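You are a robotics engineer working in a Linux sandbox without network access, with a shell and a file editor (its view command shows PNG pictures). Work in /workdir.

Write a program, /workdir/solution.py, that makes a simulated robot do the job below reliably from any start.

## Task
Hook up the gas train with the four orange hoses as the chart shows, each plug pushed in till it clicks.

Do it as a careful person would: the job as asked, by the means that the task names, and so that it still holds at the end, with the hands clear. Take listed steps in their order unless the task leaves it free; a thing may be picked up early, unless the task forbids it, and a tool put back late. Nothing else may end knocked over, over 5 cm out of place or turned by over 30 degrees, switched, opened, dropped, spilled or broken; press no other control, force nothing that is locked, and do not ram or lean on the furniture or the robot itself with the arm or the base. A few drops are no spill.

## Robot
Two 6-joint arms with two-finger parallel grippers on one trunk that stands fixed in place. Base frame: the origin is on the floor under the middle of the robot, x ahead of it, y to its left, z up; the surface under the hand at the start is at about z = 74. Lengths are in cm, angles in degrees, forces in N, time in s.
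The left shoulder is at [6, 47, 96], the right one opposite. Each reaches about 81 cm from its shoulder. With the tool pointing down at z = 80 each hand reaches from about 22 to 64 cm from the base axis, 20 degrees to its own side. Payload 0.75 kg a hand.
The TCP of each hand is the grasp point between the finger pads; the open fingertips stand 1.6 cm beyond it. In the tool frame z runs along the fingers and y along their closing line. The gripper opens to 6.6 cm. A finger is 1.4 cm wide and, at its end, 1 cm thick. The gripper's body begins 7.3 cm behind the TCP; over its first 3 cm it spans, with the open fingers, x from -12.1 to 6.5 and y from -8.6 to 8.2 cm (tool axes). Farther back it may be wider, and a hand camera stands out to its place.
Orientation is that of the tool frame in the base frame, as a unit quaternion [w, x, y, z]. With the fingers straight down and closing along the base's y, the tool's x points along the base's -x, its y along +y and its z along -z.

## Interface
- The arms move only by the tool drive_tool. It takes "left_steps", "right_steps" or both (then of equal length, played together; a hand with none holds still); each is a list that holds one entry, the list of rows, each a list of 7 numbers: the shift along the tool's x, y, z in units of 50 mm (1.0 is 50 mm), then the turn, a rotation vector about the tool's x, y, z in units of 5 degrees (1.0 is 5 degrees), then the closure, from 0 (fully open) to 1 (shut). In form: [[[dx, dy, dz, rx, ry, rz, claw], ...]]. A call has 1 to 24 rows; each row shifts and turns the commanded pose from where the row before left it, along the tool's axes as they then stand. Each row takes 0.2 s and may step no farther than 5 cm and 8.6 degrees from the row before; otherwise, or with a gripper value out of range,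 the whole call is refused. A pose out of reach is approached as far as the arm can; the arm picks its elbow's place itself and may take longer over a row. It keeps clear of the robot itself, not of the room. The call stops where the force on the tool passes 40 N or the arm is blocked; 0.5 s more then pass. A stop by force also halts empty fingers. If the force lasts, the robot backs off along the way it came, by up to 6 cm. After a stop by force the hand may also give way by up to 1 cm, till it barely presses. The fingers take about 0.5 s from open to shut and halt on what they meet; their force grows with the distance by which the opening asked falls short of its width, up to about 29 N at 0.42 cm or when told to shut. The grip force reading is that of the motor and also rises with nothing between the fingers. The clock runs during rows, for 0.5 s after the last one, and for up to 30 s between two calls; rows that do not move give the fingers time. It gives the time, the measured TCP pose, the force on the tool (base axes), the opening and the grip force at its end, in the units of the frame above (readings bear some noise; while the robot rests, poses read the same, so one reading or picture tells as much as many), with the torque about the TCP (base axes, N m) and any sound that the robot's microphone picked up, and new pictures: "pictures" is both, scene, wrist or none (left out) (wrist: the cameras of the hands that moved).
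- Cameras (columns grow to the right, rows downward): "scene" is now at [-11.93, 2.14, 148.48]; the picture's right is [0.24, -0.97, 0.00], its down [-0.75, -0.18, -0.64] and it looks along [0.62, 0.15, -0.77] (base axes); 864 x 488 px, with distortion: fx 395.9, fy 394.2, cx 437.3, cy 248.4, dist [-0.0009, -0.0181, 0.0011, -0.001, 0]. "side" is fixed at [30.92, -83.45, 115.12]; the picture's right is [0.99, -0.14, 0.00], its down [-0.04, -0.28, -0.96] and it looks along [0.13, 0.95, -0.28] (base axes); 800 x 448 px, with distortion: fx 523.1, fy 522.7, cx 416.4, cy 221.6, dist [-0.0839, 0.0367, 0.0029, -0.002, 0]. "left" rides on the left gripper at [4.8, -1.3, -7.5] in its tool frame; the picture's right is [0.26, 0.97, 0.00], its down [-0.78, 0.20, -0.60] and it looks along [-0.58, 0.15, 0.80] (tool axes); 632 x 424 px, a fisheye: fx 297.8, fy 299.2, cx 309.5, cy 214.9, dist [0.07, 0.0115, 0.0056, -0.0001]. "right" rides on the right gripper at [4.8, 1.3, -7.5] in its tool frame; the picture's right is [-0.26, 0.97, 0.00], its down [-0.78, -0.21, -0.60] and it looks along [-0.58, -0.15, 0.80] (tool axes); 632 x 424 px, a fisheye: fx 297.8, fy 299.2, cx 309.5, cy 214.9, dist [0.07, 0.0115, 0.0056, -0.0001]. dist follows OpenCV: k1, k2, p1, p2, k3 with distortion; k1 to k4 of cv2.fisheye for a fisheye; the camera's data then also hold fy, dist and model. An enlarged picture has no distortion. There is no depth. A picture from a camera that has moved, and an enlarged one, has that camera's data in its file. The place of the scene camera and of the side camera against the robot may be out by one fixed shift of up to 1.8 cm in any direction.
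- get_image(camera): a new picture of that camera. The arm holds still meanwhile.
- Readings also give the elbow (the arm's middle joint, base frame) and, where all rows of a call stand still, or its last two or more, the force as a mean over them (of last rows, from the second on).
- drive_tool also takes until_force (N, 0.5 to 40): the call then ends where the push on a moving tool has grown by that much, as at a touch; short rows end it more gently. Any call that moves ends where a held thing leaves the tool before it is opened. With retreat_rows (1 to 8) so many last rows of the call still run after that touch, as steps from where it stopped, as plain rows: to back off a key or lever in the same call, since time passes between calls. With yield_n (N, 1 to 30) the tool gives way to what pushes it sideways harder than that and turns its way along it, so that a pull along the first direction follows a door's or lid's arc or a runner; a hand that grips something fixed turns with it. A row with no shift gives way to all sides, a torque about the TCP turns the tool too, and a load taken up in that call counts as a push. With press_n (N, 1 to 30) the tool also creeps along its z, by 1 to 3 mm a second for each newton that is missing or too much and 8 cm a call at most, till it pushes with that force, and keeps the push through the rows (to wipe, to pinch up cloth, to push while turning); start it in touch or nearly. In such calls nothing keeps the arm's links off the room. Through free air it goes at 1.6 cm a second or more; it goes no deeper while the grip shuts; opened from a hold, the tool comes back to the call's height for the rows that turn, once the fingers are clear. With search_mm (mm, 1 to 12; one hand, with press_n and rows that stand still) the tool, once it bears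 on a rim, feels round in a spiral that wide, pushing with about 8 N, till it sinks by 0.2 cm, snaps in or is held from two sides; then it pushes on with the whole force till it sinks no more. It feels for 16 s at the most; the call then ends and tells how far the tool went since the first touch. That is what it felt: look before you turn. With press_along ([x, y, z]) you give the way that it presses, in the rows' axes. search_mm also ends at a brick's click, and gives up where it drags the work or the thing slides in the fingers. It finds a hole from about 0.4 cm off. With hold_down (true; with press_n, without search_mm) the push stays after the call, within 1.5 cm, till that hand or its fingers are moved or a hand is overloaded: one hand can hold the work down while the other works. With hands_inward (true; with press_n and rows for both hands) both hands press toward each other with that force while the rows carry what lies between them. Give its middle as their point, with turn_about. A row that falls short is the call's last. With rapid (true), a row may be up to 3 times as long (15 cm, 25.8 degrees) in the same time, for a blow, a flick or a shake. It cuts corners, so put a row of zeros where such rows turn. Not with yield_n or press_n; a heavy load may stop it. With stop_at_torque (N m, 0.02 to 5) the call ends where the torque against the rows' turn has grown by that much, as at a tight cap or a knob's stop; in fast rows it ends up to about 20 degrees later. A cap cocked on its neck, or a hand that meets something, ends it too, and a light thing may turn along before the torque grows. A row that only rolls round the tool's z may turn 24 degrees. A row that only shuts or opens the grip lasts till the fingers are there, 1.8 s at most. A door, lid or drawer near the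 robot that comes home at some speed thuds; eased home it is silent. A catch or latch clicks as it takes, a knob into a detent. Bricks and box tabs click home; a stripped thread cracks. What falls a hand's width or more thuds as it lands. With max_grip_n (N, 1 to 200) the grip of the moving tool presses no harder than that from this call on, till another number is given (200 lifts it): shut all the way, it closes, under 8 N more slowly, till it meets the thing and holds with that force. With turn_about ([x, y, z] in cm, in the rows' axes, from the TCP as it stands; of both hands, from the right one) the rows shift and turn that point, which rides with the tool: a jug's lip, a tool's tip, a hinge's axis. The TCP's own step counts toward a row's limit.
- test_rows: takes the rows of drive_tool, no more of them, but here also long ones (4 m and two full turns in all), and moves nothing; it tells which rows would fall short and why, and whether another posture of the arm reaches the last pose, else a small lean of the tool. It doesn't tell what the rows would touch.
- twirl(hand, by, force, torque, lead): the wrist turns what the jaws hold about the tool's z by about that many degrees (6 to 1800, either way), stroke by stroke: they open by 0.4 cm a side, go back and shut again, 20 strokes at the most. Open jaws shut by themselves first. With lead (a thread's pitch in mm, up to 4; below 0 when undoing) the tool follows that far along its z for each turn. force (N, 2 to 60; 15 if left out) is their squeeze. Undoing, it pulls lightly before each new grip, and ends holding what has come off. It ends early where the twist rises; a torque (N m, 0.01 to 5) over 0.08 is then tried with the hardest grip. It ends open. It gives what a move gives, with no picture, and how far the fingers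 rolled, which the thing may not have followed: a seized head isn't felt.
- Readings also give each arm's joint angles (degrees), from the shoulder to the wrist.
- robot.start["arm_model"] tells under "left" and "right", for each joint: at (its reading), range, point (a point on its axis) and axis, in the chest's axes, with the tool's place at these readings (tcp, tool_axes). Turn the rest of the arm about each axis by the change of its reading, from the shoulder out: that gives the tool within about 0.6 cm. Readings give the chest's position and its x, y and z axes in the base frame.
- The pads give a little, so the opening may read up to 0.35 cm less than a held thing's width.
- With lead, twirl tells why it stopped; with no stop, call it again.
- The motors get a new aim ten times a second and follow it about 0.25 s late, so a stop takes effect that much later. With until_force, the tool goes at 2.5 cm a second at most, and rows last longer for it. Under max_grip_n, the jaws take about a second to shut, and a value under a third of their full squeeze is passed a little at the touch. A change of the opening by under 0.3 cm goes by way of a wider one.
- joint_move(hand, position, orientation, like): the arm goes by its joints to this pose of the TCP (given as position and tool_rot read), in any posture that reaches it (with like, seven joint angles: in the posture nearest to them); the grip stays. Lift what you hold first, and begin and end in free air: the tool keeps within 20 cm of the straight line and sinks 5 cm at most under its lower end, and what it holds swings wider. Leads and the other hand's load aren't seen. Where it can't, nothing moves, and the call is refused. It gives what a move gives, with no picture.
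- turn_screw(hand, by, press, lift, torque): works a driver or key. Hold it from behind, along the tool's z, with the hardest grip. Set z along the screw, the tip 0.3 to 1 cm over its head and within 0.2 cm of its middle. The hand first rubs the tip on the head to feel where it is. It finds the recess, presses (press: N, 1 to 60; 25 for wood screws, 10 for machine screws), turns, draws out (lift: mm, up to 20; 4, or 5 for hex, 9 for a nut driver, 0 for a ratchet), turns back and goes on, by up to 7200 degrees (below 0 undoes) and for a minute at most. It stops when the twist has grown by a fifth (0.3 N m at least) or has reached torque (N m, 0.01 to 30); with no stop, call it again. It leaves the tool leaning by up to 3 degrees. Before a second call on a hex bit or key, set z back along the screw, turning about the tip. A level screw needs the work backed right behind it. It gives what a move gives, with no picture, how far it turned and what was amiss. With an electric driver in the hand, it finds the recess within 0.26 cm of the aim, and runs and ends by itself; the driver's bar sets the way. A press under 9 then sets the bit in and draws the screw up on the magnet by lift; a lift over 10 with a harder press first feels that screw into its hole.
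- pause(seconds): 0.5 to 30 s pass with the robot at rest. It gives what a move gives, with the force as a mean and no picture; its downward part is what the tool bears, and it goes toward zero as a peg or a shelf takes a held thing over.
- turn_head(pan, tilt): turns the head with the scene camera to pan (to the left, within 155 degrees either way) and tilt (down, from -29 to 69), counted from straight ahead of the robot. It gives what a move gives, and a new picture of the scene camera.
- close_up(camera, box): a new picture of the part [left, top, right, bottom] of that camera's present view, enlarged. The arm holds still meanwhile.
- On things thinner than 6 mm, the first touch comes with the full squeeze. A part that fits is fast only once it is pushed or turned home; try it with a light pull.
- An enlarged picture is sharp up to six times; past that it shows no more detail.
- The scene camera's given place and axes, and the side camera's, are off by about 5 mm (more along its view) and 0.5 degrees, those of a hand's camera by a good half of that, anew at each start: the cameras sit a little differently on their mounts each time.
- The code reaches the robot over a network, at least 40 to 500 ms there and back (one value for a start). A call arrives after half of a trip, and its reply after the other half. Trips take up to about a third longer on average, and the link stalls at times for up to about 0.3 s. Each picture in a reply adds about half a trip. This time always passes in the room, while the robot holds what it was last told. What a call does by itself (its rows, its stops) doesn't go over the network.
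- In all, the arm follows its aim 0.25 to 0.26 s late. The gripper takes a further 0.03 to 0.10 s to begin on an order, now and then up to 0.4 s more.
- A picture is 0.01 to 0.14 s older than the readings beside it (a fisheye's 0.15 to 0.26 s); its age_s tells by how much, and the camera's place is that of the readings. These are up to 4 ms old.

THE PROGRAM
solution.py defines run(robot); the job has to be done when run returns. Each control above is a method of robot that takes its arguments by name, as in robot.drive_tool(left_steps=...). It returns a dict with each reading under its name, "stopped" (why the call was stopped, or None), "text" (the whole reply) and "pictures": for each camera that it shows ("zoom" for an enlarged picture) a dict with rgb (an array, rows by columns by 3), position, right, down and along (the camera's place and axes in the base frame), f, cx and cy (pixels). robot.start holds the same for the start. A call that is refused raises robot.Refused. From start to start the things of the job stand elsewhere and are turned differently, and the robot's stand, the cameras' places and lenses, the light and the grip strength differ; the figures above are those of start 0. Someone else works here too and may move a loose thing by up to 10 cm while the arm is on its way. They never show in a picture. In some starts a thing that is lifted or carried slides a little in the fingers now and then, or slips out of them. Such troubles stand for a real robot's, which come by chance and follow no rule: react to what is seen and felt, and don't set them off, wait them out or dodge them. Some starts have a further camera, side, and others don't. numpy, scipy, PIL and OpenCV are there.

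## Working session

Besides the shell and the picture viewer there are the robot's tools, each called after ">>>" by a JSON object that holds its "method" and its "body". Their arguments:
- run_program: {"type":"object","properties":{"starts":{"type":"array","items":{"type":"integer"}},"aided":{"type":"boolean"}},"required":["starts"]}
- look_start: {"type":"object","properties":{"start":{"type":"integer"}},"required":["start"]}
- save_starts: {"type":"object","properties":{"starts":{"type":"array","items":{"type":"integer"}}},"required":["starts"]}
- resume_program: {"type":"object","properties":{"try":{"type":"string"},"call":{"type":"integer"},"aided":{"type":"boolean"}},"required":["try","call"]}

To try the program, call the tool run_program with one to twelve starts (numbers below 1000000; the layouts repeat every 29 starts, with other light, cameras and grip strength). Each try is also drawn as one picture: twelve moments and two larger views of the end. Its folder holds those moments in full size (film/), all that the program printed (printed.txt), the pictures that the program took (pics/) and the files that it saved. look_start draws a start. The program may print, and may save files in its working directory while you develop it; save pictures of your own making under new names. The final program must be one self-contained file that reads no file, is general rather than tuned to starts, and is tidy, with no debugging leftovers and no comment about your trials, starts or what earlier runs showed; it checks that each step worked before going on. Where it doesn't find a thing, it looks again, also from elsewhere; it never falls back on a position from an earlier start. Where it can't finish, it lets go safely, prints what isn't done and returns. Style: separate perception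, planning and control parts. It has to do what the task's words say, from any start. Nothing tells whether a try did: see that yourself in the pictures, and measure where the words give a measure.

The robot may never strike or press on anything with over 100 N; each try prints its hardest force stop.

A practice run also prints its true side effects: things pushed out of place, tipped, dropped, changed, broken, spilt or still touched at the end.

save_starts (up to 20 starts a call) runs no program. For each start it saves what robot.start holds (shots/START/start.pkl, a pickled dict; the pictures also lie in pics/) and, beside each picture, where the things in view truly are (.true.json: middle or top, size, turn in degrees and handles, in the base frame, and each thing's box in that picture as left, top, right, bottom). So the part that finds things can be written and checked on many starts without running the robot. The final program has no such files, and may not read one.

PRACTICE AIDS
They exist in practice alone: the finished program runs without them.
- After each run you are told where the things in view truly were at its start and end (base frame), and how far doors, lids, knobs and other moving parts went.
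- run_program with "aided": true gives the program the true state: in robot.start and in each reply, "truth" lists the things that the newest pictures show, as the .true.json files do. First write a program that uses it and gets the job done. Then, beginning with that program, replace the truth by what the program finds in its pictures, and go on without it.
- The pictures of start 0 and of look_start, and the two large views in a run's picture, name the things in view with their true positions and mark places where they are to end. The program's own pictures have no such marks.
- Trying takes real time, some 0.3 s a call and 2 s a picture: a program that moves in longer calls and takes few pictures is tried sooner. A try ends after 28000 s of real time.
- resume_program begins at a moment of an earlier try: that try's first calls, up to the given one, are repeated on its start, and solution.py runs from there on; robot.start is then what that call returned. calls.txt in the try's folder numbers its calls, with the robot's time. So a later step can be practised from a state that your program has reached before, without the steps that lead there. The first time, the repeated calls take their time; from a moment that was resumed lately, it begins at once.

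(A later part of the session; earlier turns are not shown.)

```bash
cd /workdir; cat src/00_head.py src/40_plan.py
```

```text
"""Hook up the gas train: four hoses, eight plugs, as the chart shows.

For each link one hand pinches a hose near its end and lifts it. The other hand takes the
plug that then hangs down, lines it up with its port by its own camera and pushes it home.
The second plug, which now dangles before the rack, is taken and pushed home the same way.
"""
import copy
import itertools

import cv2
import numpy as np
from scipy import ndimage
from scipy.spatial.transform import Rotation

# ----------------------------------------------------------------------------
# The equipment (cm, degrees)
# ----------------------------------------------------------------------------
BENCH_Z = 74.0
STAND_FRONT, STAND_Z = 19.5, 83.3

PORT_Z = BENCH_Z + 15.6
PORT_R, PORT_H, PORT_ROUND, HOLE_R = 0.9, 2.0, 0.105, 0.392
# The ports from left to right, and the four links between them on the chart.
PORTS = (("gas in", "blue"), ("trap", "red"), ("trap", "white"), ("washer", "red"),
         ("washer", "white"), ("dryer", "red"), ("dryer", "white"), ("bubbler", "red"))
PORT_OFFSETS = np.array([0.0, 9.0, 13.0, 21.0, 25.0, 33.0, 37.0, 46.0])
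LINKS = ((0, 2), (1, 3), (4, 5), (6, 7))
# Upright parts of the rack: offset along the row, distance before it, radius, top.
VESSELS = ((0.0, 0.0, 2.0, 87.6), (0.0, 3.0, 1.4, 81.5), (11.0, 0.0, 3.3, 87.6),
           (23.0, 0.0, 3.3, 87.6), (35.0, 0.0, 3.3, 87.6), (46.0, 0.0, 2.1, 87.6))
BASE_HALF_DEPTH, BASE_OVERHANG, BASE_Z = 4.7, 4.0, 77.0

# A plug along its axis, from the middle of its hexagon toward its nose.
HEX_R, HEX_END, HEX_END_R = 0.835, 1.2, 0.77
NOSE_R, NOSE_END, NOSE_END_R = 0.335, 2.4, 0.25
FERRULE_R, FERRULE_END = 0.43, -2.0
HOSE_R, HOSE_LENGTH = 0.37, 27.0
# The root of the hose's bending stiffness over a plug's weight.
HOSE_BEND = 8.5

UP = np.array([0.0, 0.0, 1.0])
HANDS = ("left", "right")
SIDE = {"left": 1.0, "right": -1.0}
OTHER = {"left": "right", "right": "left"}


# ----------------------------------------------------------------------------
# Geometry
# ----------------------------------------------------------------------------
def unit(v):
    v = np.asarray(v, float)
    return v / (np.linalg.norm(v, axis=-1, keepdims=True) + 1e-12)


def turn(axis, degrees):
    return Rotation.from_rotvec(unit(axis) * np.radians(degrees)).as_matrix()


def heading_vector(degrees):
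    return np.array([np.cos(np.radians(degrees)), np.sin(np.radians(degrees)), 0.0])


def heading_of(v):
    return np.degrees(np.arctan2(v[1], v[0]))


def wrap(degrees):
    return (degrees + 180.0) % 360.0 - 180.0


def angle_between(a, b):
    return np.degrees(np.arccos(np.clip(unit(a) @ unit(b), -1.0, 1.0)))


def across(v, axis):
    """The part of v at right angles to the unit vector axis."""
    return v - (v @ axis) * axis


def turn_onto(a, b):
    """The least rotation that takes direction a to direction b."""
    return turn(np.cross(a, b), angle_between(a, b))


def rotation_vector(R):
    return np.degrees(Rotation.from_matrix(R).as_rotvec())


def frame_along(axis, hint):
    """Axes with z along axis and x toward hint."""
    z = unit(axis)
    x = unit(across(np.asarray(hint, float), z))
    return np.stack([x, np.cross(z, x), z], -1)


def distances(points, others):
    """From each of the points to the nearest of the others."""
    if not len(others):
        return np.full(len(points), np.inf)
    return np.linalg.norm(np.asarray(points)[:, None] - others, axis=-1).min(1)


class Pose:
    """A frame: its origin and its axes as columns. A plug's z points along its nose."""

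    def __init__(self, point, axes, score=0.0):
        self.point, self.axes, self.score = np.asarray(point, float), np.asarray(axes, float), score

    @property
    def axis(self):
        return self.axes[:, 2]

    def along(self, distance):
        return self.point + distance * self.axis

    def world(self, local):
        return self.point + np.asarray(local, float) @ self.axes.T

    def local(self, world):
        return (np.asarray(world, float) - self.point) @ self.axes

    def __matmul__(self, inner):
        return Pose(self.world(inner.point), self.axes @ inner.axes, inner.score)

    def inverse(self):
        return Pose(-self.point @ self.axes, self.axes.T)

    def shifted(self, shift):
        return Pose(self.point + shift, self.axes, self.score)

    def backed(self, distance):
        return self.shifted(-distance * self.axis)

    def angle_to(self, other):
        return np.linalg.norm(rotation_vector(self.axes.T @ other.axes))

    def toward(self, other, share):
        spin = rotation_vector(self.axes.T @ other.axes)
        return Pose(self.point + share * (other.point - self.point),
                    self.axes @ turn(spin, share * np.linalg.norm(spin)))


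class View:
    """A picture with its camera."""

    def __init__(self, picture):
        self.rgb = picture["rgb"]
        axes = np.array([picture["right"], picture["down"], picture["along"]], float).T
        self.pose = Pose(picture["position"], Rotation.from_matrix(axes).as_matrix())
        self.focal = np.array([picture["f"], picture.get("fy", picture["f"])], float)
        self.centre = np.array([picture["cx"], picture["cy"]], float)
        self.size = np.array(self.rgb.shape[1::-1], float)
        self.fisheye = picture["dist"] if picture.get("model") == "fisheye" else None

    def placed(self, pose):
        view = copy.copy(self)
        view.pose = pose
        return view

    def project(self, points):
        local = self.pose.local(points)
        if self.fisheye is None:
            return local[..., :2] / np.maximum(local[..., 2:], 1e-3) * self.focal + self.centre
        angle = np.arctan2(np.linalg.norm(local[..., :2], axis=-1, keepdims=True), local[..., 2:])
        radius = angle * np.polyval([*self.fisheye[::-1], 1.0], angle ** 2)
        return unit(local[..., :2]) * radius * self.focal + self.centre

    def at_depth(self, pixels, depth):
        """The places that pixels of an enlarged picture show, at this depth."""
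        xy = (np.asarray(pixels, float) - self.centre) / self.focal
        return self.pose.world(np.concatenate([xy, np.ones_like(xy[..., :1])], -1) * depth)

    def scale_at(self, points):
        """Pixels per cm."""
        return self.focal[0] / self.pose.local(points)[..., 2]

    def shows(self, points, margin=0.0):
        pixels = self.project(points)
        return np.all((pixels >= margin) & (pixels <= self.size - 1 - margin), axis=-1)

    def box(self, points, reach=0.0):
        """The part of the picture that holds the points and so many cm round them."""
        pixels = self.project(points)
        margin = reach * self.focal[0] / distances([self.pose.point], points)[0]
        low, high = pixels.min(0) - margin, pixels.max(0) + margin
        size = np.minimum(np.maximum(high - low, 0.6 * np.max(high - low)), self.size)
        low = np.clip((low + high - size) / 2, 0, self.size - size)
        return [int(v) for v in (*low, *(low + size))]


def sample(image, pixels):
    """Bilinear samples of an image at (..., 2) pixels."""
    flat = np.asarray(pixels, np.float32).reshape(-1, 2)
    count = len(flat)
    grid = np.resize(flat, (-(-count // 1024), 1024, 2))
    values = cv2.remap(image, grid, None, cv2.INTER_LINEAR, borderMode=cv2.BORDER_REPLICATE)
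    values = values.reshape(-1, *image.shape[2:])[:count]
    return values.reshape(np.shape(pixels)[:-1] + image.shape[2:])


def blurred(image, sigma):
    return cv2.GaussianBlur(np.asarray(image, np.float32), (0, 0), sigma)


# ----------------------------------------------------------------------------
# Planning: the arms' kinematics
# ----------------------------------------------------------------------------
UPPER_ARM, UPPER_ARM_BEND, FOREARM, HAND_LENGTH = 30.59, 11.31, 30.0, 19.97
# The six joints that move. The wrist keeps to one side of its straight posture.
JOINT_RANGES = np.array([[-175, 175], [-104, 70], [16, 178], [-175, 175], [10, 126], [-175, 175]], float)
JOINT_STIFFNESS = np.array([6.0, 6.0, 6.0, 1.0, 1.5, 1.0])  # N m per degree
X_AXIS, Y_AXIS = np.eye(3)[:2]
TOOL_ON_WRIST = turn(Y_AXIS, 90)
POINTING_DOWN = turn(Y_AXIS, 180)


def shoulder(hand):
    return np.array([6.0, 47.0 * SIDE[hand], 96.0])


def forward(hand, q):
    """The tool's pose at these joint angles."""
    sign = -SIDE[hand]
    base = turn(UP, sign * q[0])
    forearm = base @ turn(Y_AXIS, q[1] + q[2] - 90)
    wrist = shoulder(hand) + base @ turn(Y_AXIS, q[1] + UPPER_ARM_BEND) @ UP * UPPER_ARM + FOREARM * forearm[:, 0]
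    axes = forearm @ Rotation.from_euler("XYX", q[3:] * [sign, 1, sign], degrees=True).as_matrix() @ TOOL_ON_WRIST
    return Pose(wrist + HAND_LENGTH * axes[:, 2], axes)


def inverse(hand, pose):
    """The joint angles for a pose of the tool; beyond reach, those of the stretched arm."""
    sign = -SIDE[hand]
    wrist = pose.along(-HAND_LENGTH) - shoulder(hand)
    span = np.linalg.norm(wrist)
    rise = np.degrees(np.arcsin(wrist[2] / span))
    upper, lower = (np.degrees(np.arccos(np.clip((a * a + span ** 2 - b * b) / (2 * a * span), -1, 1)))
                    for a, b in ((UPPER_ARM, FOREARM), (FOREARM, UPPER_ARM)))
    lift, pitch = 90 - rise - upper - UPPER_ARM_BEND, lower - rise
    m = (turn(UP, heading_of(wrist)) @ turn(Y_AXIS, pitch)).T @ pose.axes @ TOOL_ON_WRIST.T
    roll, bend, twist = np.degrees([np.arctan2(m[1, 0], -m[2, 0]), np.arccos(np.clip(m[0, 0], -1, 1)),
                                    np.arctan2(m[0, 1], m[0, 2])])
    return np.array([sign * heading_of(wrist), lift, pitch + 90 - lift, sign * roll, bend, sign * twist])


def joint_room(hand, poses):
    """The least that any joint has left of its range in these poses."""
    q = np.array([inverse(hand, pose) for pose in poses])
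    return np.minimum(q - JOINT_RANGES[:, 0], JOINT_RANGES[:, 1] - q).min()


def jacobian(hand, q):
    """How far the TCP moves for a degree of each joint."""
    here = forward(hand, q).point
    return np.array([forward(hand, q + step).point - here for step in 0.01 * np.eye(6)]).T / 0.01


def joint_path(hand, start, goal, count=12):
    a, b = inverse(hand, start), inverse(hand, goal)
    return [forward(hand, a + share * (b - a)) for share in np.linspace(0, 1, count + 1)[1:-1]] + [goal]


# ----------------------------------------------------------------------------
# Planning: what is in the way
# ----------------------------------------------------------------------------
FULL_OPENING, FINGERTIP = 6.6, 1.6


def finger_points(opening):
    """The fingers are wedges."""
    return np.array([(side * min(0.7 + 0.28 * back, 2.5), hand * (opening / 2 + thick * min(0.1 + 0.47 * back, 2.6)),
                      FINGERTIP - back)
                     for back in (0.0, 1.0, 2.0, 3.2, 4.3, 5.4, 7.0, 8.5)
                     for side in (-1, 0, 1) for hand in (-1, 1) for thick in (0, 1)])


BODY_POINTS = np.array([*itertools.product((-1.8, 1.8), np.linspace(-7.8, 7.8, 9), (-7.0, -9.7)),
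                        *itertools.product((4.0, 6.3), (-2.2, 2.2), (-7.0, -9.0)),
                        *itertools.product((-7.5, -12.1), (-2.2, 2.2), (-8.9, -13.2)),
                        *itertools.product((-3.0, 3.0), (-3.0, 3.0), (-14.0, -18.0, -22.0))])


def hanging_hose(start, outward, rise, length):
    """The centre line and the plug of a hose that leaves a fixed place so many degrees above level."""
    angles = np.radians(np.linspace(0.5, 75, 150))
    places = -FERRULE_END * np.array([np.sin(angles), np.cos(angles)])
    tips, line, count = angles, [places], int(length / 0.25)
    for _ in range(count):
        angles = angles + places[0] / HOSE_BEND ** 2 * length / count
        places = places + np.array([np.sin(angles), np.cos(angles)]) * length / count
        line.append(places)
    k = np.argmax(angles > np.radians(90 + rise))
    plane = np.array([-heading_vector(outward), UP])
    line = np.array(line)[::-1, :, k] @ plane
    nose = -np.array([np.sin(tips[k]), np.cos(tips[k])]) @ plane
    return line - line[0] + start, Pose(start - line[0], frame_along(nose, heading_vector(outward)))


class Rack:
    """The row of ports, and the plugs that sit in them."""

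    def __init__(self, ports):
        self.ports = ports
        self.plugged = set()

    @property
    def frame(self):
        """At the first port's foot: x away from the robot, y to the left."""
        left = unit((self.ports[0] - self.ports[-1]) * [1, 1, 0])
        return Pose(self.ports[0] * [1, 1, 0], np.stack([np.cross(left, UP), left, UP], -1))

    @property
    def x(self):
        return self.ports[:, 0].mean()

    @property
    def forecourt(self):
        """Two corners of the part of the bench where hoses may lie."""
        return (12.0, -52.0), (self.x - BASE_HALF_DEPTH + 1.0, 52.0)

    def clearance(self, points):
        """How far the nearest of the points is from the rack, its hoses and the robot's stand."""
        x, y, z = self.frame.local(points).T
        gaps = [np.maximum(points[:, 0] - STAND_FRONT, z - STAND_Z),
                np.max([np.abs(x) - BASE_HALF_DEPTH, y - BASE_OVERHANG, -y - PORT_OFFSETS[-1] - BASE_OVERHANG,
                        z - BASE_Z], 0)]
        posts = [(offset, 0.0, PORT_R, PORT_Z + 7.0 * (k in self.plugged)) for k, offset in enumerate(PORT_OFFSETS)]
        for offset, before, radius, top in (*VESSELS, *posts):
            gaps.append(np.maximum(np.hypot(x + before, y + offset) - radius, z - top))
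        return np.min(gaps)

    def room(self, pose, opening):
        return self.clearance(pose.world(np.concatenate([finger_points(opening), BODY_POINTS])))


def shortfall(value, wanted):
    return max(0.0, wanted - value)


def parked(hand):
    return Pose([28.0, 43.0 * SIDE[hand], 104.0], POINTING_DOWN)


def surveying(hand, rack):
    """From here the hand's camera looks down on the strip of bench beside the robot's stand."""
    return Pose([32.0, 8.0 * SIDE[hand], 103.0], turn(Y_AXIS, 20.0) @ POINTING_DOWN)


def route(hand, rack, start, goal, opening, hoses=()):
    """A path between two poses that keeps off the rack, the bench and hoses in the air."""
    outline = np.concatenate([finger_points(opening)[::5], BODY_POINTS])

    def aside(pose, back, height):
        x, y, z = pose.point
        return Pose([min(x, rack.x - back), y, max(z, height)], pose.axes)

    def cost(pose):
        points = pose.world(outline)
        return (shortfall(rack.clearance(points), 3.0) ** 2 + shortfall(points[:, 2].min(), BENCH_Z + 4.0) ** 2
                + 0.5 * shortfall(distances(points, hoses).min(), 4.0) ** 2)

    choices = [[]]
    for back, height in ((12, 88), (12, 97), (21, 92), (21, 100)):
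        first, last = aside(start, back, height), aside(goal, back, height)
        choices += [[first], [last], [first, last]]
    paths = []
    for between in choices:
        if not between or joint_room(hand, between) > 2:
            stops = [start, *between, goal]
            path = [pose for a, b in zip(stops, stops[1:]) for pose in joint_path(hand, a, b, 8)]
            steps = np.linalg.norm(np.diff([start.point] + [pose.point for pose in path], axis=0), axis=1)
            paths.append((steps @ (0.3 + np.array([cost(pose) for pose in path])) + len(between), path))
    return min(paths, key=lambda option: option[0])[1]


# ----------------------------------------------------------------------------
# Planning: grasps
# ----------------------------------------------------------------------------
# A plug is taken from behind and aside, so that the hand's camera sees its nose and the port.
GRIP_ANGLE = 60.0
NOSE_IN_TOOL = turn(Y_AXIS, GRIP_ANGLE) @ UP
AHEAD_IN_TOOL = turn(Y_AXIS, GRIP_ANGLE - 90) @ UP
GRIPPED_PLUG = Pose(0.65 * NOSE_IN_TOOL + 0.65 * AHEAD_IN_TOOL, frame_along(NOSE_IN_TOOL, AHEAD_IN_TOOL))
RELEASE_OPENING, CATCH_OPENING = 2.7, 5.0
# The lifted hose hangs from a hand that is tipped so far toward its long end, and droops in the fingers.
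LIFT_TIP, PINCH_DROOP = 30.0, 7.0


def gripping(plug, heading):
    """The tool's pose for taking a plug while it faces this way."""
    return Pose(plug.point, frame_along(plug.axis, heading_vector(heading))) @ GRIPPED_PLUG.inverse()


def upright_plug(port, height):
    """A plug with its nose so high over the port."""
    return Pose(port + (height + NOSE_END) * UP, POINTING_DOWN)


def over_port(held, mouth, heading, height):
    """The tool's pose that stands the held plug on the port's axis, its nose so high over the mouth."""
    axes = gripping(upright_plug(mouth.point, 0.0), heading).axes
    axes = turn_onto(axes @ held.axis, -mouth.axis) @ axes
    return Pose(mouth.along(height) - axes @ held.along(NOSE_END), axes)


def pinching(spot, heading, tip, lean):
    """The tool's pose on a hose that runs on along the heading: tipped toward that end, leaning aside."""
    axes = turn(UP, heading) @ turn(X_AXIS, lean) @ turn(Y_AXIS, -tip) @ POINTING_DOWN
    return Pose(spot, axes).backed(FINGERTIP - HOSE_R)


def cheapest(options):
    """What the option of least cost holds, cost first; None if there is no option."""
    return min(options, key=lambda option: option[0], default=None)


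def port_headings(hand, rack, port, held=GRIPPED_PLUG, spare=5.0):
    """The ways that this hand can face with a plug in this port, each with a cost."""
    options = []
    for heading in range(-60, 61, 5):
        seated, over = (over_port(held, Pose(rack.ports[port], np.eye(3)), heading, height) for height in (-1.2, 4.5))
        joints = joint_room(hand, [seated, over, over.backed(4.0), seated.backed(7.0)])
        room = rack.room(seated.shifted(1.5 * UP), RELEASE_OPENING)
        if joints > spare and room > 0.2:
            options.append((shortfall(joints, 25) / 6 + 4 * shortfall(room, 1.0), heading))
    return options


def port_heading(hand, rack, port, wanted, held=GRIPPED_PLUG):
    """The cost of plugging this port with this hand, and the way to face for it."""
    return cheapest([(cost + abs(heading - wanted) / 20, heading)
                     for cost, heading in port_headings(hand, rack, port, held)])


def watching(plug, heading):
    """The tool's pose for finding a plug that should hang about there."""
    return gripping(plug, heading).backed(11.0).shifted(-1.0 * UP)


def catch_room(hand, rack, poses):
    """What the joints have left in these poses, and how far the open hand keeps from everything."""
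    low = min(pose.world(BODY_POINTS)[:, 2].min() for pose in poses) - BENCH_Z
    return joint_room(hand, poses), min(low + 0.5, *(rack.room(pose, CATCH_OPENING) for pose in poses))


def catch_heading(hand, rack, plug, hose_heading, wanted):
    """The cost of taking a hanging plug with this hand, and the way to face for it."""
    options = []
    for heading in range(-50, 51, 5):
        pose = gripping(plug, heading)
        joints, room = catch_room(hand, rack, [pose, pose.backed(4.5), watching(plug, heading)])
        if joints > 4 and room > 1.0 and abs(wrap(hose_heading - heading)) < 135:
            options.append((abs(heading - wanted) / 20 + shortfall(joints, 25) / 6 + shortfall(room, 3.0), heading))
    return cheapest(options)


def catching(hand, rack, plug, heading):
    """The tool's pose on a hanging plug, leaning with it as far as there is room."""
    for lean in (1.0, 0.75, 0.5, 0.25, 0.0):
        pose = gripping(Pose(plug.point, frame_along(lean * plug.axis - (1 - lean) * UP, X_AXIS)), heading)
        joints, room = catch_room(hand, rack, [pose, pose.backed(4.5)])
        if joints > 3 and room > 0.6:
            break
    return pose


def with_room(rack, pose):
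    """The pose, raised as far as the open hand needs to clear the robot's stand."""
    while rack.room(pose, FULL_OPENING) < 1.0:
        pose = pose.shifted(0.5 * UP)
    return pose


class Pinch:
    """Where and how a hand takes a hose from the bench."""

    def __init__(self, hand, hose, index, tip, lean, opening):
        self.hand, self.hose, self.tip, self.lean, self.opening = hand, hose, tip, lean, opening
        self.piece, self.spot = hose.line[max(index - 4, 0):index + 5], hose.line[index]
        self.long_end = HOSE_LENGTH - TRACE_STEP * index
        self.heading = heading_of(hose.line[index + 2] - hose.line[index - 2])

    def pose(self, shift=0.0):
        return pinching(self.spot + shift, self.heading, self.tip, self.lean)

    def lookout(self, farther=0.0):
        """From here the hand's camera sees the plug beside the spot."""
        return self.pose(self.hose.plugs[0].along(0.3 + farther) - self.spot).backed(14.0)


def plan_pinch(hand, rack, hoses, failed, farthest=9.5):
    """The cost of the best pinch that this hand can make within so far of a plug, and that pinch."""
    options, shunned = [], [pinch.spot for pinch in failed if pinch.hand == hand]
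    plugs = [plug.world(inside(0.9, -1.2, 0.0, 1.2, 1.8)) for hose in hoses for plug in hose.plugs]
    for whole in hoses:
        others = np.concatenate([hose.line for hose in hoses if hose is not whole] + plugs)
        for hose, distance in itertools.product(whole.from_each_end(), np.arange(2.5, farthest + 0.1)):
            index = int(distance / TRACE_STEP)
            if index + 5 > len(hose.line):
                continue
            free = distances(hose.line[index - 1:index + 2], others).min() - HOSE_R
            opening = np.clip(2 * (free - 1.2), 1.9, 2.8)
            base = (4 * shortfall(0.25, whole.covered) + 3 * (len(whole.plugs) < 2) + 2 * shortfall(free, 2.4) ** 2
                    + 0.15 * abs(distance - 4) + sum(1.5 for spot in shunned if np.linalg.norm(spot - hose.line[index]) < 1.5))
            if options and base > cheapest(options)[0]:
                continue
            for tip, lean in itertools.product((0, 15, 30), (0, -10, 10, -20, 20, -26, 26)):
                pinch = Pinch(hand, hose, index, tip, lean, opening)
                pose = pinch.pose()
                joints = joint_room(hand, [pose, pinch.lookout()])
                if joints > 4:
                    body = np.concatenate([pose.backed(back).world(BODY_POINTS) for back in (0.0, 2.0, 4.0, 6.0, 8.0)])
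                    room = min(rack.clearance(body) - 0.5, rack.clearance(pose.world(finger_points(opening))) + 0.7)
                    if room > 0:
                        options.append((base + tip / 30 + (lean / 18) ** 2 + shortfall(joints, 15) / 8
                                        + shortfall(room, 2.0) ** 2, pinch))
    return cheapest(options)


def plan_fetch(rack, hoses, failed):
    """Any pinch at all, for a hose that must first be laid in a better place."""
    best = cheapest(filter(None, (plan_pinch(hand, rack, hoses, failed, HOSE_LENGTH / 2) for hand in HANDS)))


class LinkPlan:
    """How one link is begun: the hand that plugs its first port, the way it faces, and the way
    that the hose then arches from it, forward of the rack and toward the second port."""

    def __init__(self, link, hand, heading, pinch):
        self.link, self.hand, self.heading, self.pinch = link, hand, heading, pinch
        self.first, self.second = link if hand == "left" else link[::-1]
        self.arch = -SIDE[hand] * min(132.0, 125.0 - SIDE[hand] * heading)


def plan_link(rack, links, hoses, failed):
    """The easiest link to begin, mindful of the plans that have failed."""
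    pinches = {hand: plan_pinch(hand, rack, hoses, [plan.pinch for plan in failed]) for hand in HANDS}
    options = []
    for link, hand in itertools.product(links, HANDS):
        first = link[0] if hand == "left" else link[1]
        facing, pinch = port_heading(hand, rack, first, -20 * SIDE[hand]), pinches[OTHER[hand]]
        if facing and pinch and -SIDE[hand] * facing[1] > -10:
            repeats = sum(plan.link == link and plan.hand == hand for plan in failed)
            options.append((facing[0] + pinch[0] + 0.2 * links.index(link) + 0.5 * repeats,
                            LinkPlan(link, hand, facing[1], pinch[1])))
    best = cheapest(options)


def plan_handover(rack, plan):
    """The lifting hand's pose from which the far plug hangs before the other hand, and that plug."""
    place = np.array([rack.x - 14.0, 3.5 * SIDE[plan.hand], 89.0])
    line, plug = hanging_hose(np.zeros(3), plan.arch + 180, LIFT_TIP - plan.pinch.tip - PINCH_DROOP, plan.pinch.long_end)
    shift = place - plug.point
    return pinching(shift, plan.arch + 180, LIFT_TIP, 0.0), line + shift, plug.shifted(shift)


def dangling(rack, port, arch):
    """The centre line and the free plug of a hose that sits in a port and arches this way."""
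    return hanging_hose(rack.ports[port] + (HEX_END - FERRULE_END) * UP, arch, 90, HOSE_LENGTH)


def plan_second_plug(rack, port, plug, arch):
    """The hand that takes a dangling plug to its port, and the ways it faces at the plug and the port."""
    options = []
    for hand in HANDS:
        plugging = port_heading(hand, rack, port, 0.0)
        catching = plugging and catch_heading(hand, rack, plug, arch + 180, plugging[1])
        if catching:
            options.append((plugging[0] + catching[0], hand, catching[1], plugging[1]))
    best = cheapest(options)
    return best and best[1:]


def plan_swing(rack, port, arch):
    """The hand that takes a seated plug, and the ways it faces before and after it has turned the hose forward."""
    wanted = np.copysign(132.0, arch) - arch
    options = []
    for hand in HANDS:
        for (cost, start), (more, end) in itertools.product(port_headings(hand, rack, port, spare=12.0), repeat=2):
            if abs(wrap(arch - start)) < 135:
                options.append((abs(end - start - wanted) / 6 + cost + more, hand, start, end))
    best = cheapest(options)
    return best and best[1:]


def hose_way_down(hand, rack):
    """The path on which a hand lays the hose that it pinches along the middle of the bench."""
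    x, side = max(rack.x - 16.0, STAND_FRONT + 10.0), SIDE[hand]
    return [pinching(np.array([x, y * side, z]), -90 * side, tip, 0.0)
            for y, z, tip in ((2.0, 97.0, LIFT_TIP), (5.0, 86.0, LIFT_TIP), (12.0, BENCH_Z + 2.0, 15.0))]


def plug_way_down(hand, rack):
    """The same for a hose that the hand holds by a plug."""
    x, side = rack.x - 10.0, SIDE[hand]
    return [gripping(Pose([x, y * side, z], POINTING_DOWN), 20 * side)
            for y, z in ((4.0, 94.0), (6.0, 86.0), (14.0, BENCH_Z + 4.5))]
```

```bash
cd /workdir; cat src/50_control.py src/60_job.py
```

```text
# ----------------------------------------------------------------------------
# Control
# ----------------------------------------------------------------------------
class Setback(Exception):
    """A step did not work."""


class Rig:
    """The robot, its last readings and its two arms."""

    def __init__(self, robot):
        self.robot, self.reading = robot, robot.start
        self.arms = {hand: Arm(self, hand) for hand in HANDS}
        self.clicks = 0

    def call(self, control, **arguments):
        """Use one of the robot's controls, and listen for a plug's click."""
        try:
            reply = getattr(self.robot, control)(**arguments)
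        except self.robot.Refused as refusal:
            raise Setback(f"the robot refused: {refusal}") from None
        heard = " ".join(line for line in reply["text"].splitlines() if line.startswith("heard"))
        self.clicks += "snap" in heard or "click" in heard
        if "left_position" in reply:
            self.reading = reply
        return reply

    def drive(self, paths):
        """Send each arm through its poses, a row for each, all at once."""
        count = max(len(path) for path in paths.values())
        for first in range(0, count, 24):
            parts = {arm: [path[min(k, len(path) - 1)] for k in range(first, min(first + 24, count))]
                     for arm, path in paths.items()}
            self.call("drive_tool", **{f"{arm.hand}_steps": [arm.rows(part)] for arm, part in parts.items()})
            trouble = self.reading["stopped"] or ("out of reach" in self.reading["text"] and "a pose was out of reach")
            for arm, part in parts.items():
                arm.aim = arm.pose if trouble else part[-1]
            if trouble:
                raise Setback(trouble)

    def move(self, paths, speed=14.0):
        """Move the arms along their waypoints, easing in and out, at a mean speed in cm/s."""
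        lengths = {arm: np.cumsum([0.0] + [max(np.linalg.norm(b.point - a.point), a.angle_to(b) / 1.75) + 1e-6
                                           for a, b in zip([arm.aim, *path], path)])
                   for arm, path in paths.items()}
        count = int(max(length[-1] for length in lengths.values()) / (0.2 * speed)) + 2
        shares = (1 - np.cos(np.pi * np.arange(1, count + 1) / count)) / 2
        eased = {}
        for arm, path in paths.items():
            stops = [arm.aim, *path, path[-1]]
            places = np.interp(shares * lengths[arm][-1], lengths[arm], np.arange(len(path) + 1))
            eased[arm] = [stops[int(k)].toward(stops[int(k) + 1], k % 1) for k in places]
        self.drive(eased)

    def enlarged(self, camera, box):
        return View(self.call("close_up", camera=camera, box=box)["pictures"]["zoom"])

    def overview(self, points, pan=0.0, tilt=52.0):
        """An enlarged picture from the head that shows the points."""
        whole = View(self.call("turn_head", pan=pan, tilt=tilt)["pictures"]["scene"])
        return self.enlarged("scene", whole.box(points))


class Arm:
    """One arm: where it is, where it was sent, and its camera."""

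    # Fine moves end with the big joints turning the same way each time, so that their friction
    # leaves them equally far behind.
    RUN_UP = np.array([1.0, -2.2, 1.6, 0.0, 0.0, 0.0])

    def __init__(self, rig, hand):
        self.rig, self.hand = rig, hand
        self.aim, self.opening = self.pose, min(self.width, FULL_OPENING)
        view = View(rig.reading["pictures"][hand])
        self.camera = view.placed(self.pose.inverse() @ view.pose)

    def read(self, name):
        return self.rig.reading[f"{self.hand}_{name}"]

    @property
    def pose(self):
        return Pose(self.read("position"), Rotation.from_quat(np.roll(self.read("tool_rot"), -1)).as_matrix())

    @property
    def width(self):
        return self.read("width")

    @property
    def support(self):
        """The upward force on the tool."""
        return self.read("wrist_force")[2]

    def rows(self, poses):
        claw = 1 - self.opening / FULL_OPENING
        return [[float(v) for v in (*(a.local(b.point) / 5), *(rotation_vector(a.axes.T @ b.axes) / 5), claw)]
                for a, b in zip([self.aim, *poses], poses)]

    def move(self, *path, speed=14.0):
        self.rig.move({self: path}, speed)

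    def grip(self, opening, rows=3):
        self.opening = opening
        self.rig.drive({self: [self.aim] * rows})

    def allowing_for_lag(self, goal):
        """Where to aim for the goal, if the arm trails its aim as it does now."""
        pose = self.pose
        return Pose(goal.point + self.aim.point - pose.point, self.aim.axes @ pose.axes.T @ goal.axes)

    def advance(self, goal, speed=6.0):
        """Go to the goal, with the last stretch along the fingers."""
        aim = self.allowing_for_lag(goal)
        ahead = self.aim.local(aim.point)
        run_up = [] if ahead[2] > max(1.5, 2 * np.hypot(*ahead[:2])) else [aim.backed(2.5)]
        self.move(*run_up, aim, speed=speed)
        if np.linalg.norm(self.read("wrist_force")) > 18.0:
            raise Setback("the hand met something")

    def relax(self, lag):
        """Stop pressing: aim as far off the present pose as the arm trailed in free air."""
        self.move(lag @ self.pose, speed=3.0)

    @property
    def lag(self):
        """What takes the tool's pose to its aim."""
        return self.aim @ self.pose.inverse()

    def turn_joints(self, *targets):
        self.rig.drive({self: [forward(self.hand, q) for q in targets]})

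    def settle(self):
        """Come down on the aim after a run-up."""
        self.nudge(np.zeros(3))

    def nudge(self, shift):
        """Shift the tool a little by the three big joints, so that it can be repeated to a millimetre."""
        q = inverse(self.hand, self.aim)
        start = q.copy()
        q[:3] += np.linalg.solve(jacobian(self.hand, q)[:, :3], shift)
        lift = self.RUN_UP * [0, 1, 0, 0, 0, 0]
        self.turn_joints(start + lift, q + self.RUN_UP, q + self.RUN_UP, q + (self.RUN_UP + lift) / 2,
                         q + lift, q + 0.6 * lift, q + 0.3 * lift, q)

    def sink(self, distance):
        """Go down by the shoulder alone."""
        q = inverse(self.hand, self.aim)
        step = np.array([0, -distance / jacobian(self.hand, q)[2, 1], 0, 0, 0, 0])
        count = int(abs(distance) / 0.25) + 1
        self.turn_joints(*(q + step * k / count for k in range(1, count + 1)))

    def push(self, newtons):
        """Press down so much harder, by winding up each joint by its share of the load."""
        q = inverse(self.hand, self.aim)
        torques = -newtons * np.degrees(jacobian(self.hand, q)[2]) / 100
        count = int(abs(newtons) / 2.0) + 1
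        self.turn_joints(*(q + torques / JOINT_STIFFNESS * k / count for k in range(1, count + 1)))

    def picture(self):
        return View(self.rig.call("get_image", camera=self.hand)["pictures"][self.hand])

    def enlarged(self, points, reach):
        return self.rig.enlarged(self.hand, self.camera.box(self.pose.local(points), reach))

    def finger_mask(self):
        """The pixels of the hand's camera that its own fingers fill."""
        mask = np.zeros(self.camera.rgb.shape[:2], np.uint8)
        points = finger_points(self.width)
        for finger in (points[points[:, 1] > 0], points[points[:, 1] < 0]):
            cv2.fillConvexPoly(mask, cv2.convexHull(self.camera.project(finger).astype(np.int32)), 255)
        return cv2.dilate(mask, np.ones((15, 15), np.uint8))

    def hides(self, point):
        """Whether the fingers stand between the camera and the point."""
        return sample(cv2.erode(self.finger_mask(), np.ones((21, 21), np.uint8)), self.camera.project(self.pose.local(point))) > 0

    def fix_aim(self):
        """Rows are steps from the last aim, which a call that ends early leaves in doubt: set it anew."""
        self.rig.call("joint_move", hand=self.hand, position=self.aim.point.tolist(),
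                      orientation=np.roll(Rotation.from_matrix(self.aim.axes).as_quat(), 1).tolist(),
                      like=np.insert(inverse(self.hand, self.aim), 2, 0.0).tolist())


# ----------------------------------------------------------------------------
# The job
# ----------------------------------------------------------------------------
def port_name(port):
    return "the {1} port of the {0}".format(*PORTS[port])


class Job:
    """The steps of the work, each checked before the next."""

    SETBACKS_ALLOWED, STEPS_ALLOWED = 12, 50
    HOVER = 0.5
    # Where the nose is tried, ahead of the hole and to its left as the hand's camera sees them.
    TRIES = ((0.22, 0.0), (0.44, 0.0), (0.0, 0.0), (0.22, 0.15), (0.22, -0.15), (0.66, 0.0), (-0.22, 0.0))

    def __init__(self, robot):
        self.rig = Rig(robot)
        self.arms = self.rig.arms
        self.rack = None
        # What must be added to the places that the head's camera gives, and what each arm adds to a port's.
        self.scene_shift = np.zeros(3)
        self.port_shifts = {hand: np.zeros(3) for hand in HANDS}
        # For a hand that holds something: the path on which it can put it down.
        self.ways_down = {}
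        self.failed_plans = []

    # Moving and looking round --------------------------------------------------
    def travel(self, arm, goal, speed=14.0, hoses=()):
        arm.move(*route(arm.hand, self.rack, arm.aim, goal, arm.opening, hoses), speed=speed)

    def park(self, hands=HANDS, hoses=()):
        paths = {}
        for hand in hands:
            arm = self.arms[hand]
            if np.linalg.norm(arm.aim.point - parked(hand).point) > 0.5:
                paths[arm] = (route(hand, self.rack, arm.aim, parked(hand), arm.opening, hoses) if self.rack
                              else joint_path(hand, arm.aim, parked(hand)))
        if paths:
            self.rig.move(paths)

    def overview(self):
        """The head's view of the bench. It also tells where the rack is and which ports are open."""
        self.park()
        scene = [(x, y, z) for x, z in ((18, BENCH_Z), (56, PORT_Z + 2)) for y in (-42, 42)]
        for pan, tilt in ((0, 52), (15, 46), (-15, 46)):
            view = self.rig.overview(scene, pan, tilt)
            if self.rack is None and (ports := find_ports(view)) is not None:
                self.scene_shift, ports = true_to_scale(view, ports)
                self.rack = Rack(ports)
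            if self.rack:
                view = view.placed(view.pose.shifted(self.scene_shift))
                self.rack.plugged -= open_ports(view, self.rack.ports)
                return view
        raise Setback("the rack was not found")

    def survey_by_hand(self, arm):
        """The hoses that a hand's camera sees, also where the robot's stand hides them from the head."""
        arm.opening = FULL_OPENING
        self.travel(arm, surveying(arm.hand, self.rack))
        arm.grip(FULL_OPENING)
        hoses = BenchMap(arm.picture(), *self.rack.forecourt, hidden=arm.finger_mask()).find_hoses()
        self.park()
        return hoses

    def surveys(self, view):
        """The hoses on the bench: as the head sees them, and then as each hand does."""
        yield BenchMap(view, *self.rack.forecourt).find_hoses()
        for arm in self.arms.values():
            yield self.survey_by_hand(arm)

    # Taking a hose from the bench ---------------------------------------------
    @staticmethod
    def bench_map(arm, centre, reach):
        return BenchMap(arm.picture(), centre - reach, centre + reach, centre[2], arm.finger_mask())

    def look_for_hose(self, arm, pinch, hoses):
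        """How far the hose lies from where the head's camera saw it."""
        plug = pinch.hose.plugs[0]
        self.travel(arm, pinch.lookout().backed(2.5))
        for farther in (0.0, -3.5, 3.5):
            arm.move(pinch.lookout(farther), speed=6.0)
            shift, plugs = self.bench_map(arm, plug.point, 13.0).shift_from(hoses, 6.0)
            if shift is not None and distances([plug.point + shift], [p.point for p in plugs])[0] < 1.2:
                return shift
        raise Setback("the hose is no longer where it lay")

    def pinch_hose(self, pinch, hoses):
        arm = self.arms[pinch.hand]
        arm.opening = pinch.opening
        shift = self.look_for_hose(arm, pinch, hoses)
        for height, reach in ((8.0, 1.3), (3.2, 1.1), (1.6, 0.8)):
            arm.advance(pinch.pose(shift).backed(height))
            aside = self.bench_map(arm, pinch.spot + shift, 5.0).snap_to_hose(pinch.piece + shift, reach)
            if aside is None:
                raise Setback("the hose is no longer where it lay")
            shift = shift + aside
        self.touch_bench(arm, pinch.pose(shift))
        for opening in (1.6, 0.0) if pinch.lean else (0.0,):
            drop = (arm.opening - max(opening, 0.5)) / 2 * abs(np.sin(np.radians(pinch.lean)))
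            arm.move(arm.aim.shifted(-drop * UP), speed=3.0)
            arm.grip(opening, rows=4)
        arm.move(arm.aim.backed(4.5), speed=5.0)
        if not 0.25 < arm.width < 0.9:
            raise Setback("the fingers did not close on one hose")
        self.ways_down[arm.hand] = hose_way_down(arm.hand, self.rack)

    @staticmethod
    def touch_bench(arm, goal):
        """Step along the fingers till their tips rest lightly on the bench."""
        free = arm.support
        for _ in range(9):
            offset, lag = goal.local(arm.pose.point), arm.lag
            step = max(0.45, -offset[2] - 0.8)
            arm.move(arm.aim.shifted(goal.axes @ [*np.clip(-offset[:2], -0.3, 0.3), step]), speed=3.0)
            progress = goal.local(arm.pose.point)[2] - offset[2]
            if offset[2] + progress > -1.2 and arm.support > free + (2.0 if progress < 0.35 * step else 5.0):
                return arm.relax(lag)
        raise Setback("the fingertips did not find the bench")

    # Taking a hanging plug ---------------------------------------------------
    @staticmethod
    def look_for_plug(arm, guess, radius):
        view = arm.enlarged([guess.along(NOSE_END), guess.along(FERRULE_END - 1.0)], radius)
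        plug = PlugFinder(view).find(guess, radius)
        if plug and plug.point[2] > BENCH_Z + 2.0 and plug.axis[2] < -0.65 and not arm.hides(plug.point):
            return plug
        return None

    def spot_hanging_plug(self, arm, guess, heading, hoses):
        """Face a plug that should hang about there, and find it."""
        arm.opening = FULL_OPENING
        lookout, middle = watching(guess, heading), 1.2 * arm.camera.pose.point[1]
        self.travel(arm, with_room(self.rack, lookout.backed(2.0)), hoses=hoses)
        for lower, aside, radius in ((0, 0, 7.0), (0, 3.5, 9.0), (0, -3.5, 9.0), (3, 0, 10.0), (-3, 0, 10.0)):
            place = Pose(lookout.world([lower, middle + aside, -0.5 * (radius - 7.0)]), lookout.axes)
            arm.move(with_room(self.rack, place), speed=6.0)
            plug = self.look_for_plug(arm, guess, radius)
            if plug and self.rack.clearance(plug.point[None]) > 1.5 and plug.point[0] < self.rack.x - 3.0:
                arm.opening = CATCH_OPENING
                return Pose(plug.point, frame_along(plug.axis + guess.axis, plug.axes[:, 0]))
        raise Setback("the hanging plug was not found")

    def take_plug(self, arm, plug, heading):
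        """Close in on a plug before the hand and grip it; gives its pose in the tool's frame."""
        arm.advance(catching(arm.hand, self.rack, plug, heading).backed(4.5))
        for count, radius in enumerate((3.5, 1.5, 1.5, 1.5, 1.5, 1.5)):
            seen = self.look_for_plug(arm, plug, radius) or self.look_for_plug(arm, plug, 2 * radius)
            if seen is None:
                raise Setback("the plug went out of sight")
            plug = Pose(seen.point, frame_along(seen.axis + max(count, 0.5) * plug.axis, seen.axes[:, 0]))
            held = arm.pose.inverse() @ plug
            if np.all(np.abs(GRIPPED_PLUG.local(held.point)) < [0.4, 0.3 * arm.opening - 0.5, 0.3 + 0.03 * count]):
                arm.grip(0.0, rows=5)
                if 1.1 < arm.width < 1.85:
                    return Pose(held.point * [1, 0, 1], frame_along(held.axis * [1, 0, 1] + NOSE_IN_TOOL, held.axes[:, 0]))
                break
            arm.advance(catching(arm.hand, self.rack, plug, heading))
        raise Setback("the fingers did not close on the plug")

    def hand_over(self, plan):
        """Lift the pinched hose and pass its far plug to the other hand."""
        giver, taker = self.arms[plan.pinch.hand], self.arms[plan.hand]
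        lifted, line, plug = plan_handover(self.rack, plan)
        x, y, _ = giver.aim.point
        clear = pinching(np.array([min(x, self.rack.x - 13), y, 86.0]), plan.pinch.heading, max(plan.pinch.tip, 15), 0.0)
        giver.move(clear, *joint_path(giver.hand, clear, lifted), speed=8.0)
        held = self.take_plug(taker, self.spot_hanging_plug(taker, plug, plan.heading, line), plan.heading)
        raised = gripping(Pose([*plug.point[:2], PORT_Z + 6.0], POINTING_DOWN), plan.heading)
        line, plug = hanging_hose((raised @ GRIPPED_PLUG).along(FERRULE_END), plan.arch, 90, HOSE_LENGTH)
        lowered = pinching(line[int(len(line) * plan.pinch.long_end / HOSE_LENGTH)], plan.arch + 180, LIFT_TIP, 0.0)
        self.rig.move({taker: [raised], giver: [lowered]}, 6.0)
        self.ways_down = {taker.hand: plug_way_down(taker.hand, self.rack)}
        giver.grip(3.5)
        giver.move(giver.aim.backed(7.0), *joint_path(giver.hand, giver.aim.backed(7.0), parked(giver.hand)))
        return held

    # Plugging in -------------------------------------------------------------
    def sight(self, arm, port, held, mouth, radius=0.0):
        """One more picture's word on the held plug, in the tool's frame, and on the port's mouth."""
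        plug = arm.pose @ held.pose
        view = arm.enlarged([plug.along(FERRULE_END - 0.3), mouth.pose.along(-PORT_H)], 1.1 + 0.7 * radius)
        plug, found = PlugFinder(view).locate(plug), PortFinder(view, PORTS[port][1]).locate(mouth.pose, radius)
        if plug:
            held.add(arm.pose.inverse() @ plug)
        if found:
            mouth.add(found)
        return plug and found

    def line_up(self, arm, port, heading, held, mouth, offset):
        """Bring the nose to this offset over the hole; gives its height there."""
        aside = offset[0] * heading_vector(heading) + offset[1] * heading_vector(heading + 90)
        for count in range(9):
            if not self.sight(arm, port, held, mouth):
                arm.settle()
                continue
            plug, up = arm.pose @ held.pose, mouth.pose.axis
            miss = mouth.pose.along(self.HOVER) + across(aside, up) - plug.along(NOSE_END)
            if angle_between(plug.axis, -up) > 7.0:
                arm.move(arm.allowing_for_lag(over_port(held.pose, mouth.pose, heading, 1.2)), speed=4.0)
                arm.settle()
            elif np.linalg.norm(across(miss, up)) > 0.1 + 0.01 * count or abs(miss @ up) > 0.3:
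                arm.nudge(miss)
            else:
                return self.HOVER - miss @ up
        raise Setback(f"the plug could not be lined up with {port_name(port)}")

    def push_home(self, arm, height):
        """Feel whether the nose enters, and if so push till the plug clicks."""
        hover, lag, level, clicks = arm.aim, arm.lag, arm.pose.point[2] - height, self.rig.clicks
        arm.sink(height + 0.4)
        arm.push(5.0)
        for count in range(12):
            arm.push(3.5)
            depth = level - arm.pose.point[2]
            if self.rig.clicks > clicks and depth > 0.6:
                arm.push(3.5)
                arm.relax(lag)
                return True
            if depth < min(0.34 + 0.07 * count, 0.7) or arm.support > 26.0:
                break
        arm.move(hover.shifted(0.5 * UP), speed=3.0)
        arm.settle()
        return False

    def learn_port(self, hand, port, place):
        """Keep where a hand found a port. The first one also tells how far off the rack stands."""
        if not self.scene_shift[0]:
            shift = (place - self.rack.ports[port]) * X_AXIS
            self.scene_shift, self.rack.ports = self.scene_shift + shift, self.rack.ports + shift
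        self.port_shifts[hand] = place - self.rack.ports[port]

    def plug_in(self, arm, port, heading, held):
        """Carry the held plug to the port and push it home."""
        heading = (port_heading(arm.hand, self.rack, port, heading, held) or (0, heading))[1]
        held = Average(held, 2)
        mouth = Average(Pose(self.rack.ports[port] + self.port_shifts[arm.hand], np.eye(3)), 0)

        def over(height, before):
            return over_port(held.pose, mouth.pose, heading, height).shifted(-before * heading_vector(heading))

        self.travel(arm, over(3.5, 4.0), speed=8.0)
        for height, before in ((2.5, 3.5), (2.0, 5.0), (3.0, 7.0)):
            arm.move(arm.allowing_for_lag(over(height, before)), speed=4.0)
            if self.sight(arm, port, held, mouth, 1.0 + before):
                break
        else:
            raise Setback(f"{port_name(port)} or the plug for it was not seen")
        arm.move(arm.allowing_for_lag(over(1.8, 0.5)), speed=4.0)
        self.sight(arm, port, held, mouth, 1.0)
        arm.move(arm.allowing_for_lag(over(0.8, 0.0)), speed=4.0)
        arm.settle()
        self.learn_port(arm.hand, port, mouth.pose.point)
        for offset in self.TRIES:
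            if self.push_home(arm, self.line_up(arm, port, heading, held, mouth, offset)):
                self.rack.plugged.add(port)
                self.ways_down.clear()
                return self.let_go(arm)
        raise Setback(f"the plug did not go into {port_name(port)}")

    @staticmethod
    def let_go(arm):
        arm.grip(max(arm.opening, RELEASE_OPENING))
        arm.move(arm.aim.backed(7.0), speed=10.0)

    def swing_forward(self, port, arch):
        """Turn a seated plug in its port, so that its hose hangs before the rack."""
        plan = plan_swing(self.rack, port, arch)
        if plan is None:
            raise Setback("the dangling plug is out of reach")
        hand, start, end = plan
        arm = self.arms[hand]
        plug = upright_plug(self.rack.ports[port] + self.port_shifts[hand], -HEX_END)
        arm.opening = RELEASE_OPENING
        self.travel(arm, gripping(plug, start).backed(9.0))
        arm.move(gripping(plug, start).backed(7.0), speed=6.0)
        plug = self.look_for_plug(arm, plug, 2.5)
        if plug is None:
            raise Setback(f"the plug in {port_name(port)} was not found")
        held, lag = self.take_plug(arm, plug, start), arm.lag
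        count = int(abs(end - start) / 12) + 1
        for _ in range(count):
            plug = arm.pose @ held
            turned = Pose(plug.point, turn(plug.axis, (start - end) / count) @ plug.axes) @ held.inverse()
            if joint_room(hand, [turned, turned.backed(7.0)]) < 5.0:
                break
            arm.move(lag @ turned, speed=5.0)
        arm.push(12.0)
        arm.relax(lag)
        self.let_go(arm)

    # The links ---------------------------------------------------------------
    def begin_link(self, view):
        """Take a hose from the bench and plug one end in, or first lay it where that can be done."""
        for hoses in self.surveys(view):
            plan = plan_link(self.rack, self.open_links(), hoses, self.failed_plans)
            if plan:
                self.failed_plans.append(plan)
                self.pinch_hose(plan.pinch, hoses)
                held = self.hand_over(plan)
                self.plug_in(self.arms[plan.hand], plan.first, plan.heading, held)
                return self.failed_plans.clear()
            pinch = plan_fetch(self.rack, hoses, [plan.pinch for plan in self.failed_plans])
            if pinch:
                self.pinch_hose(pinch, hoses)
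                raise Setback("a hose had to be moved first")
        raise Setback("no hose lies within reach")

    def finish_link(self, view, first, second):
        """Plug in the end that dangles from the first port, or first bring it before the rack."""
        arch = find_arch(view, {arch: dangling(self.rack, first, arch)[0] for arch in range(-180, 180, 3)})
        line, plug = dangling(self.rack, first, arch)
        plan = abs(arch) > 112 and plan_second_plug(self.rack, second, plug, arch)
        if not plan:
            return self.swing_forward(first, arch)
        hand, at_plug, at_port = plan
        arm = self.arms[hand]
        held = self.take_plug(arm, self.spot_hanging_plug(arm, plug, at_plug, line), at_plug)
        self.ways_down[hand] = [arm.aim]
        self.plug_in(arm, second, at_port, held)

    def recover(self):
        """Put down what the hands hold, the empty hand going first, and bring both back."""
        for arm in sorted(self.arms.values(), key=lambda arm: arm.hand in self.ways_down):
            way = self.ways_down.pop(arm.hand, None)
            if way and arm.width > 0.25:
                arm.move(arm.aim.shifted(2.0 * UP), speed=4.0)
                self.travel(arm, way[0], speed=8.0)
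                arm.move(*way, speed=6.0)
            if np.linalg.norm(arm.aim.point - parked(arm.hand).point) > 0.5:
                self.let_go(arm)
                self.park([arm.hand])
                arm.fix_aim()

    def open_links(self):
        return [link for link in LINKS if not (self.rack and self.rack.plugged >= set(link))]

    def next_step(self):
        """Look at the bench and do what is due; tells whether anything was."""
        view = self.overview()
        begun = [ports for link in self.open_links() for ports in (link, link[::-1]) if ports[0] in self.rack.plugged]
        if begun:
            self.finish_link(view, *begun[0])
        elif self.open_links():
            self.begin_link(view)
        else:
            return False
        return True

    def work(self):
        setbacks, upset = 0, False
        for _ in range(self.STEPS_ALLOWED):
            try:
                if upset:
                    self.recover()
                elif setbacks > self.SETBACKS_ALLOWED or not self.next_step():
                    break
                upset = False
            except Setback as setback:
                print("Setback:", setback)
                setbacks, upset = setbacks + 1, True
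        for first, second in self.open_links():
            print(f"Not done: {port_name(first)} is not joined to {port_name(second)}.")


def run(robot):
    Job(robot).work()
```

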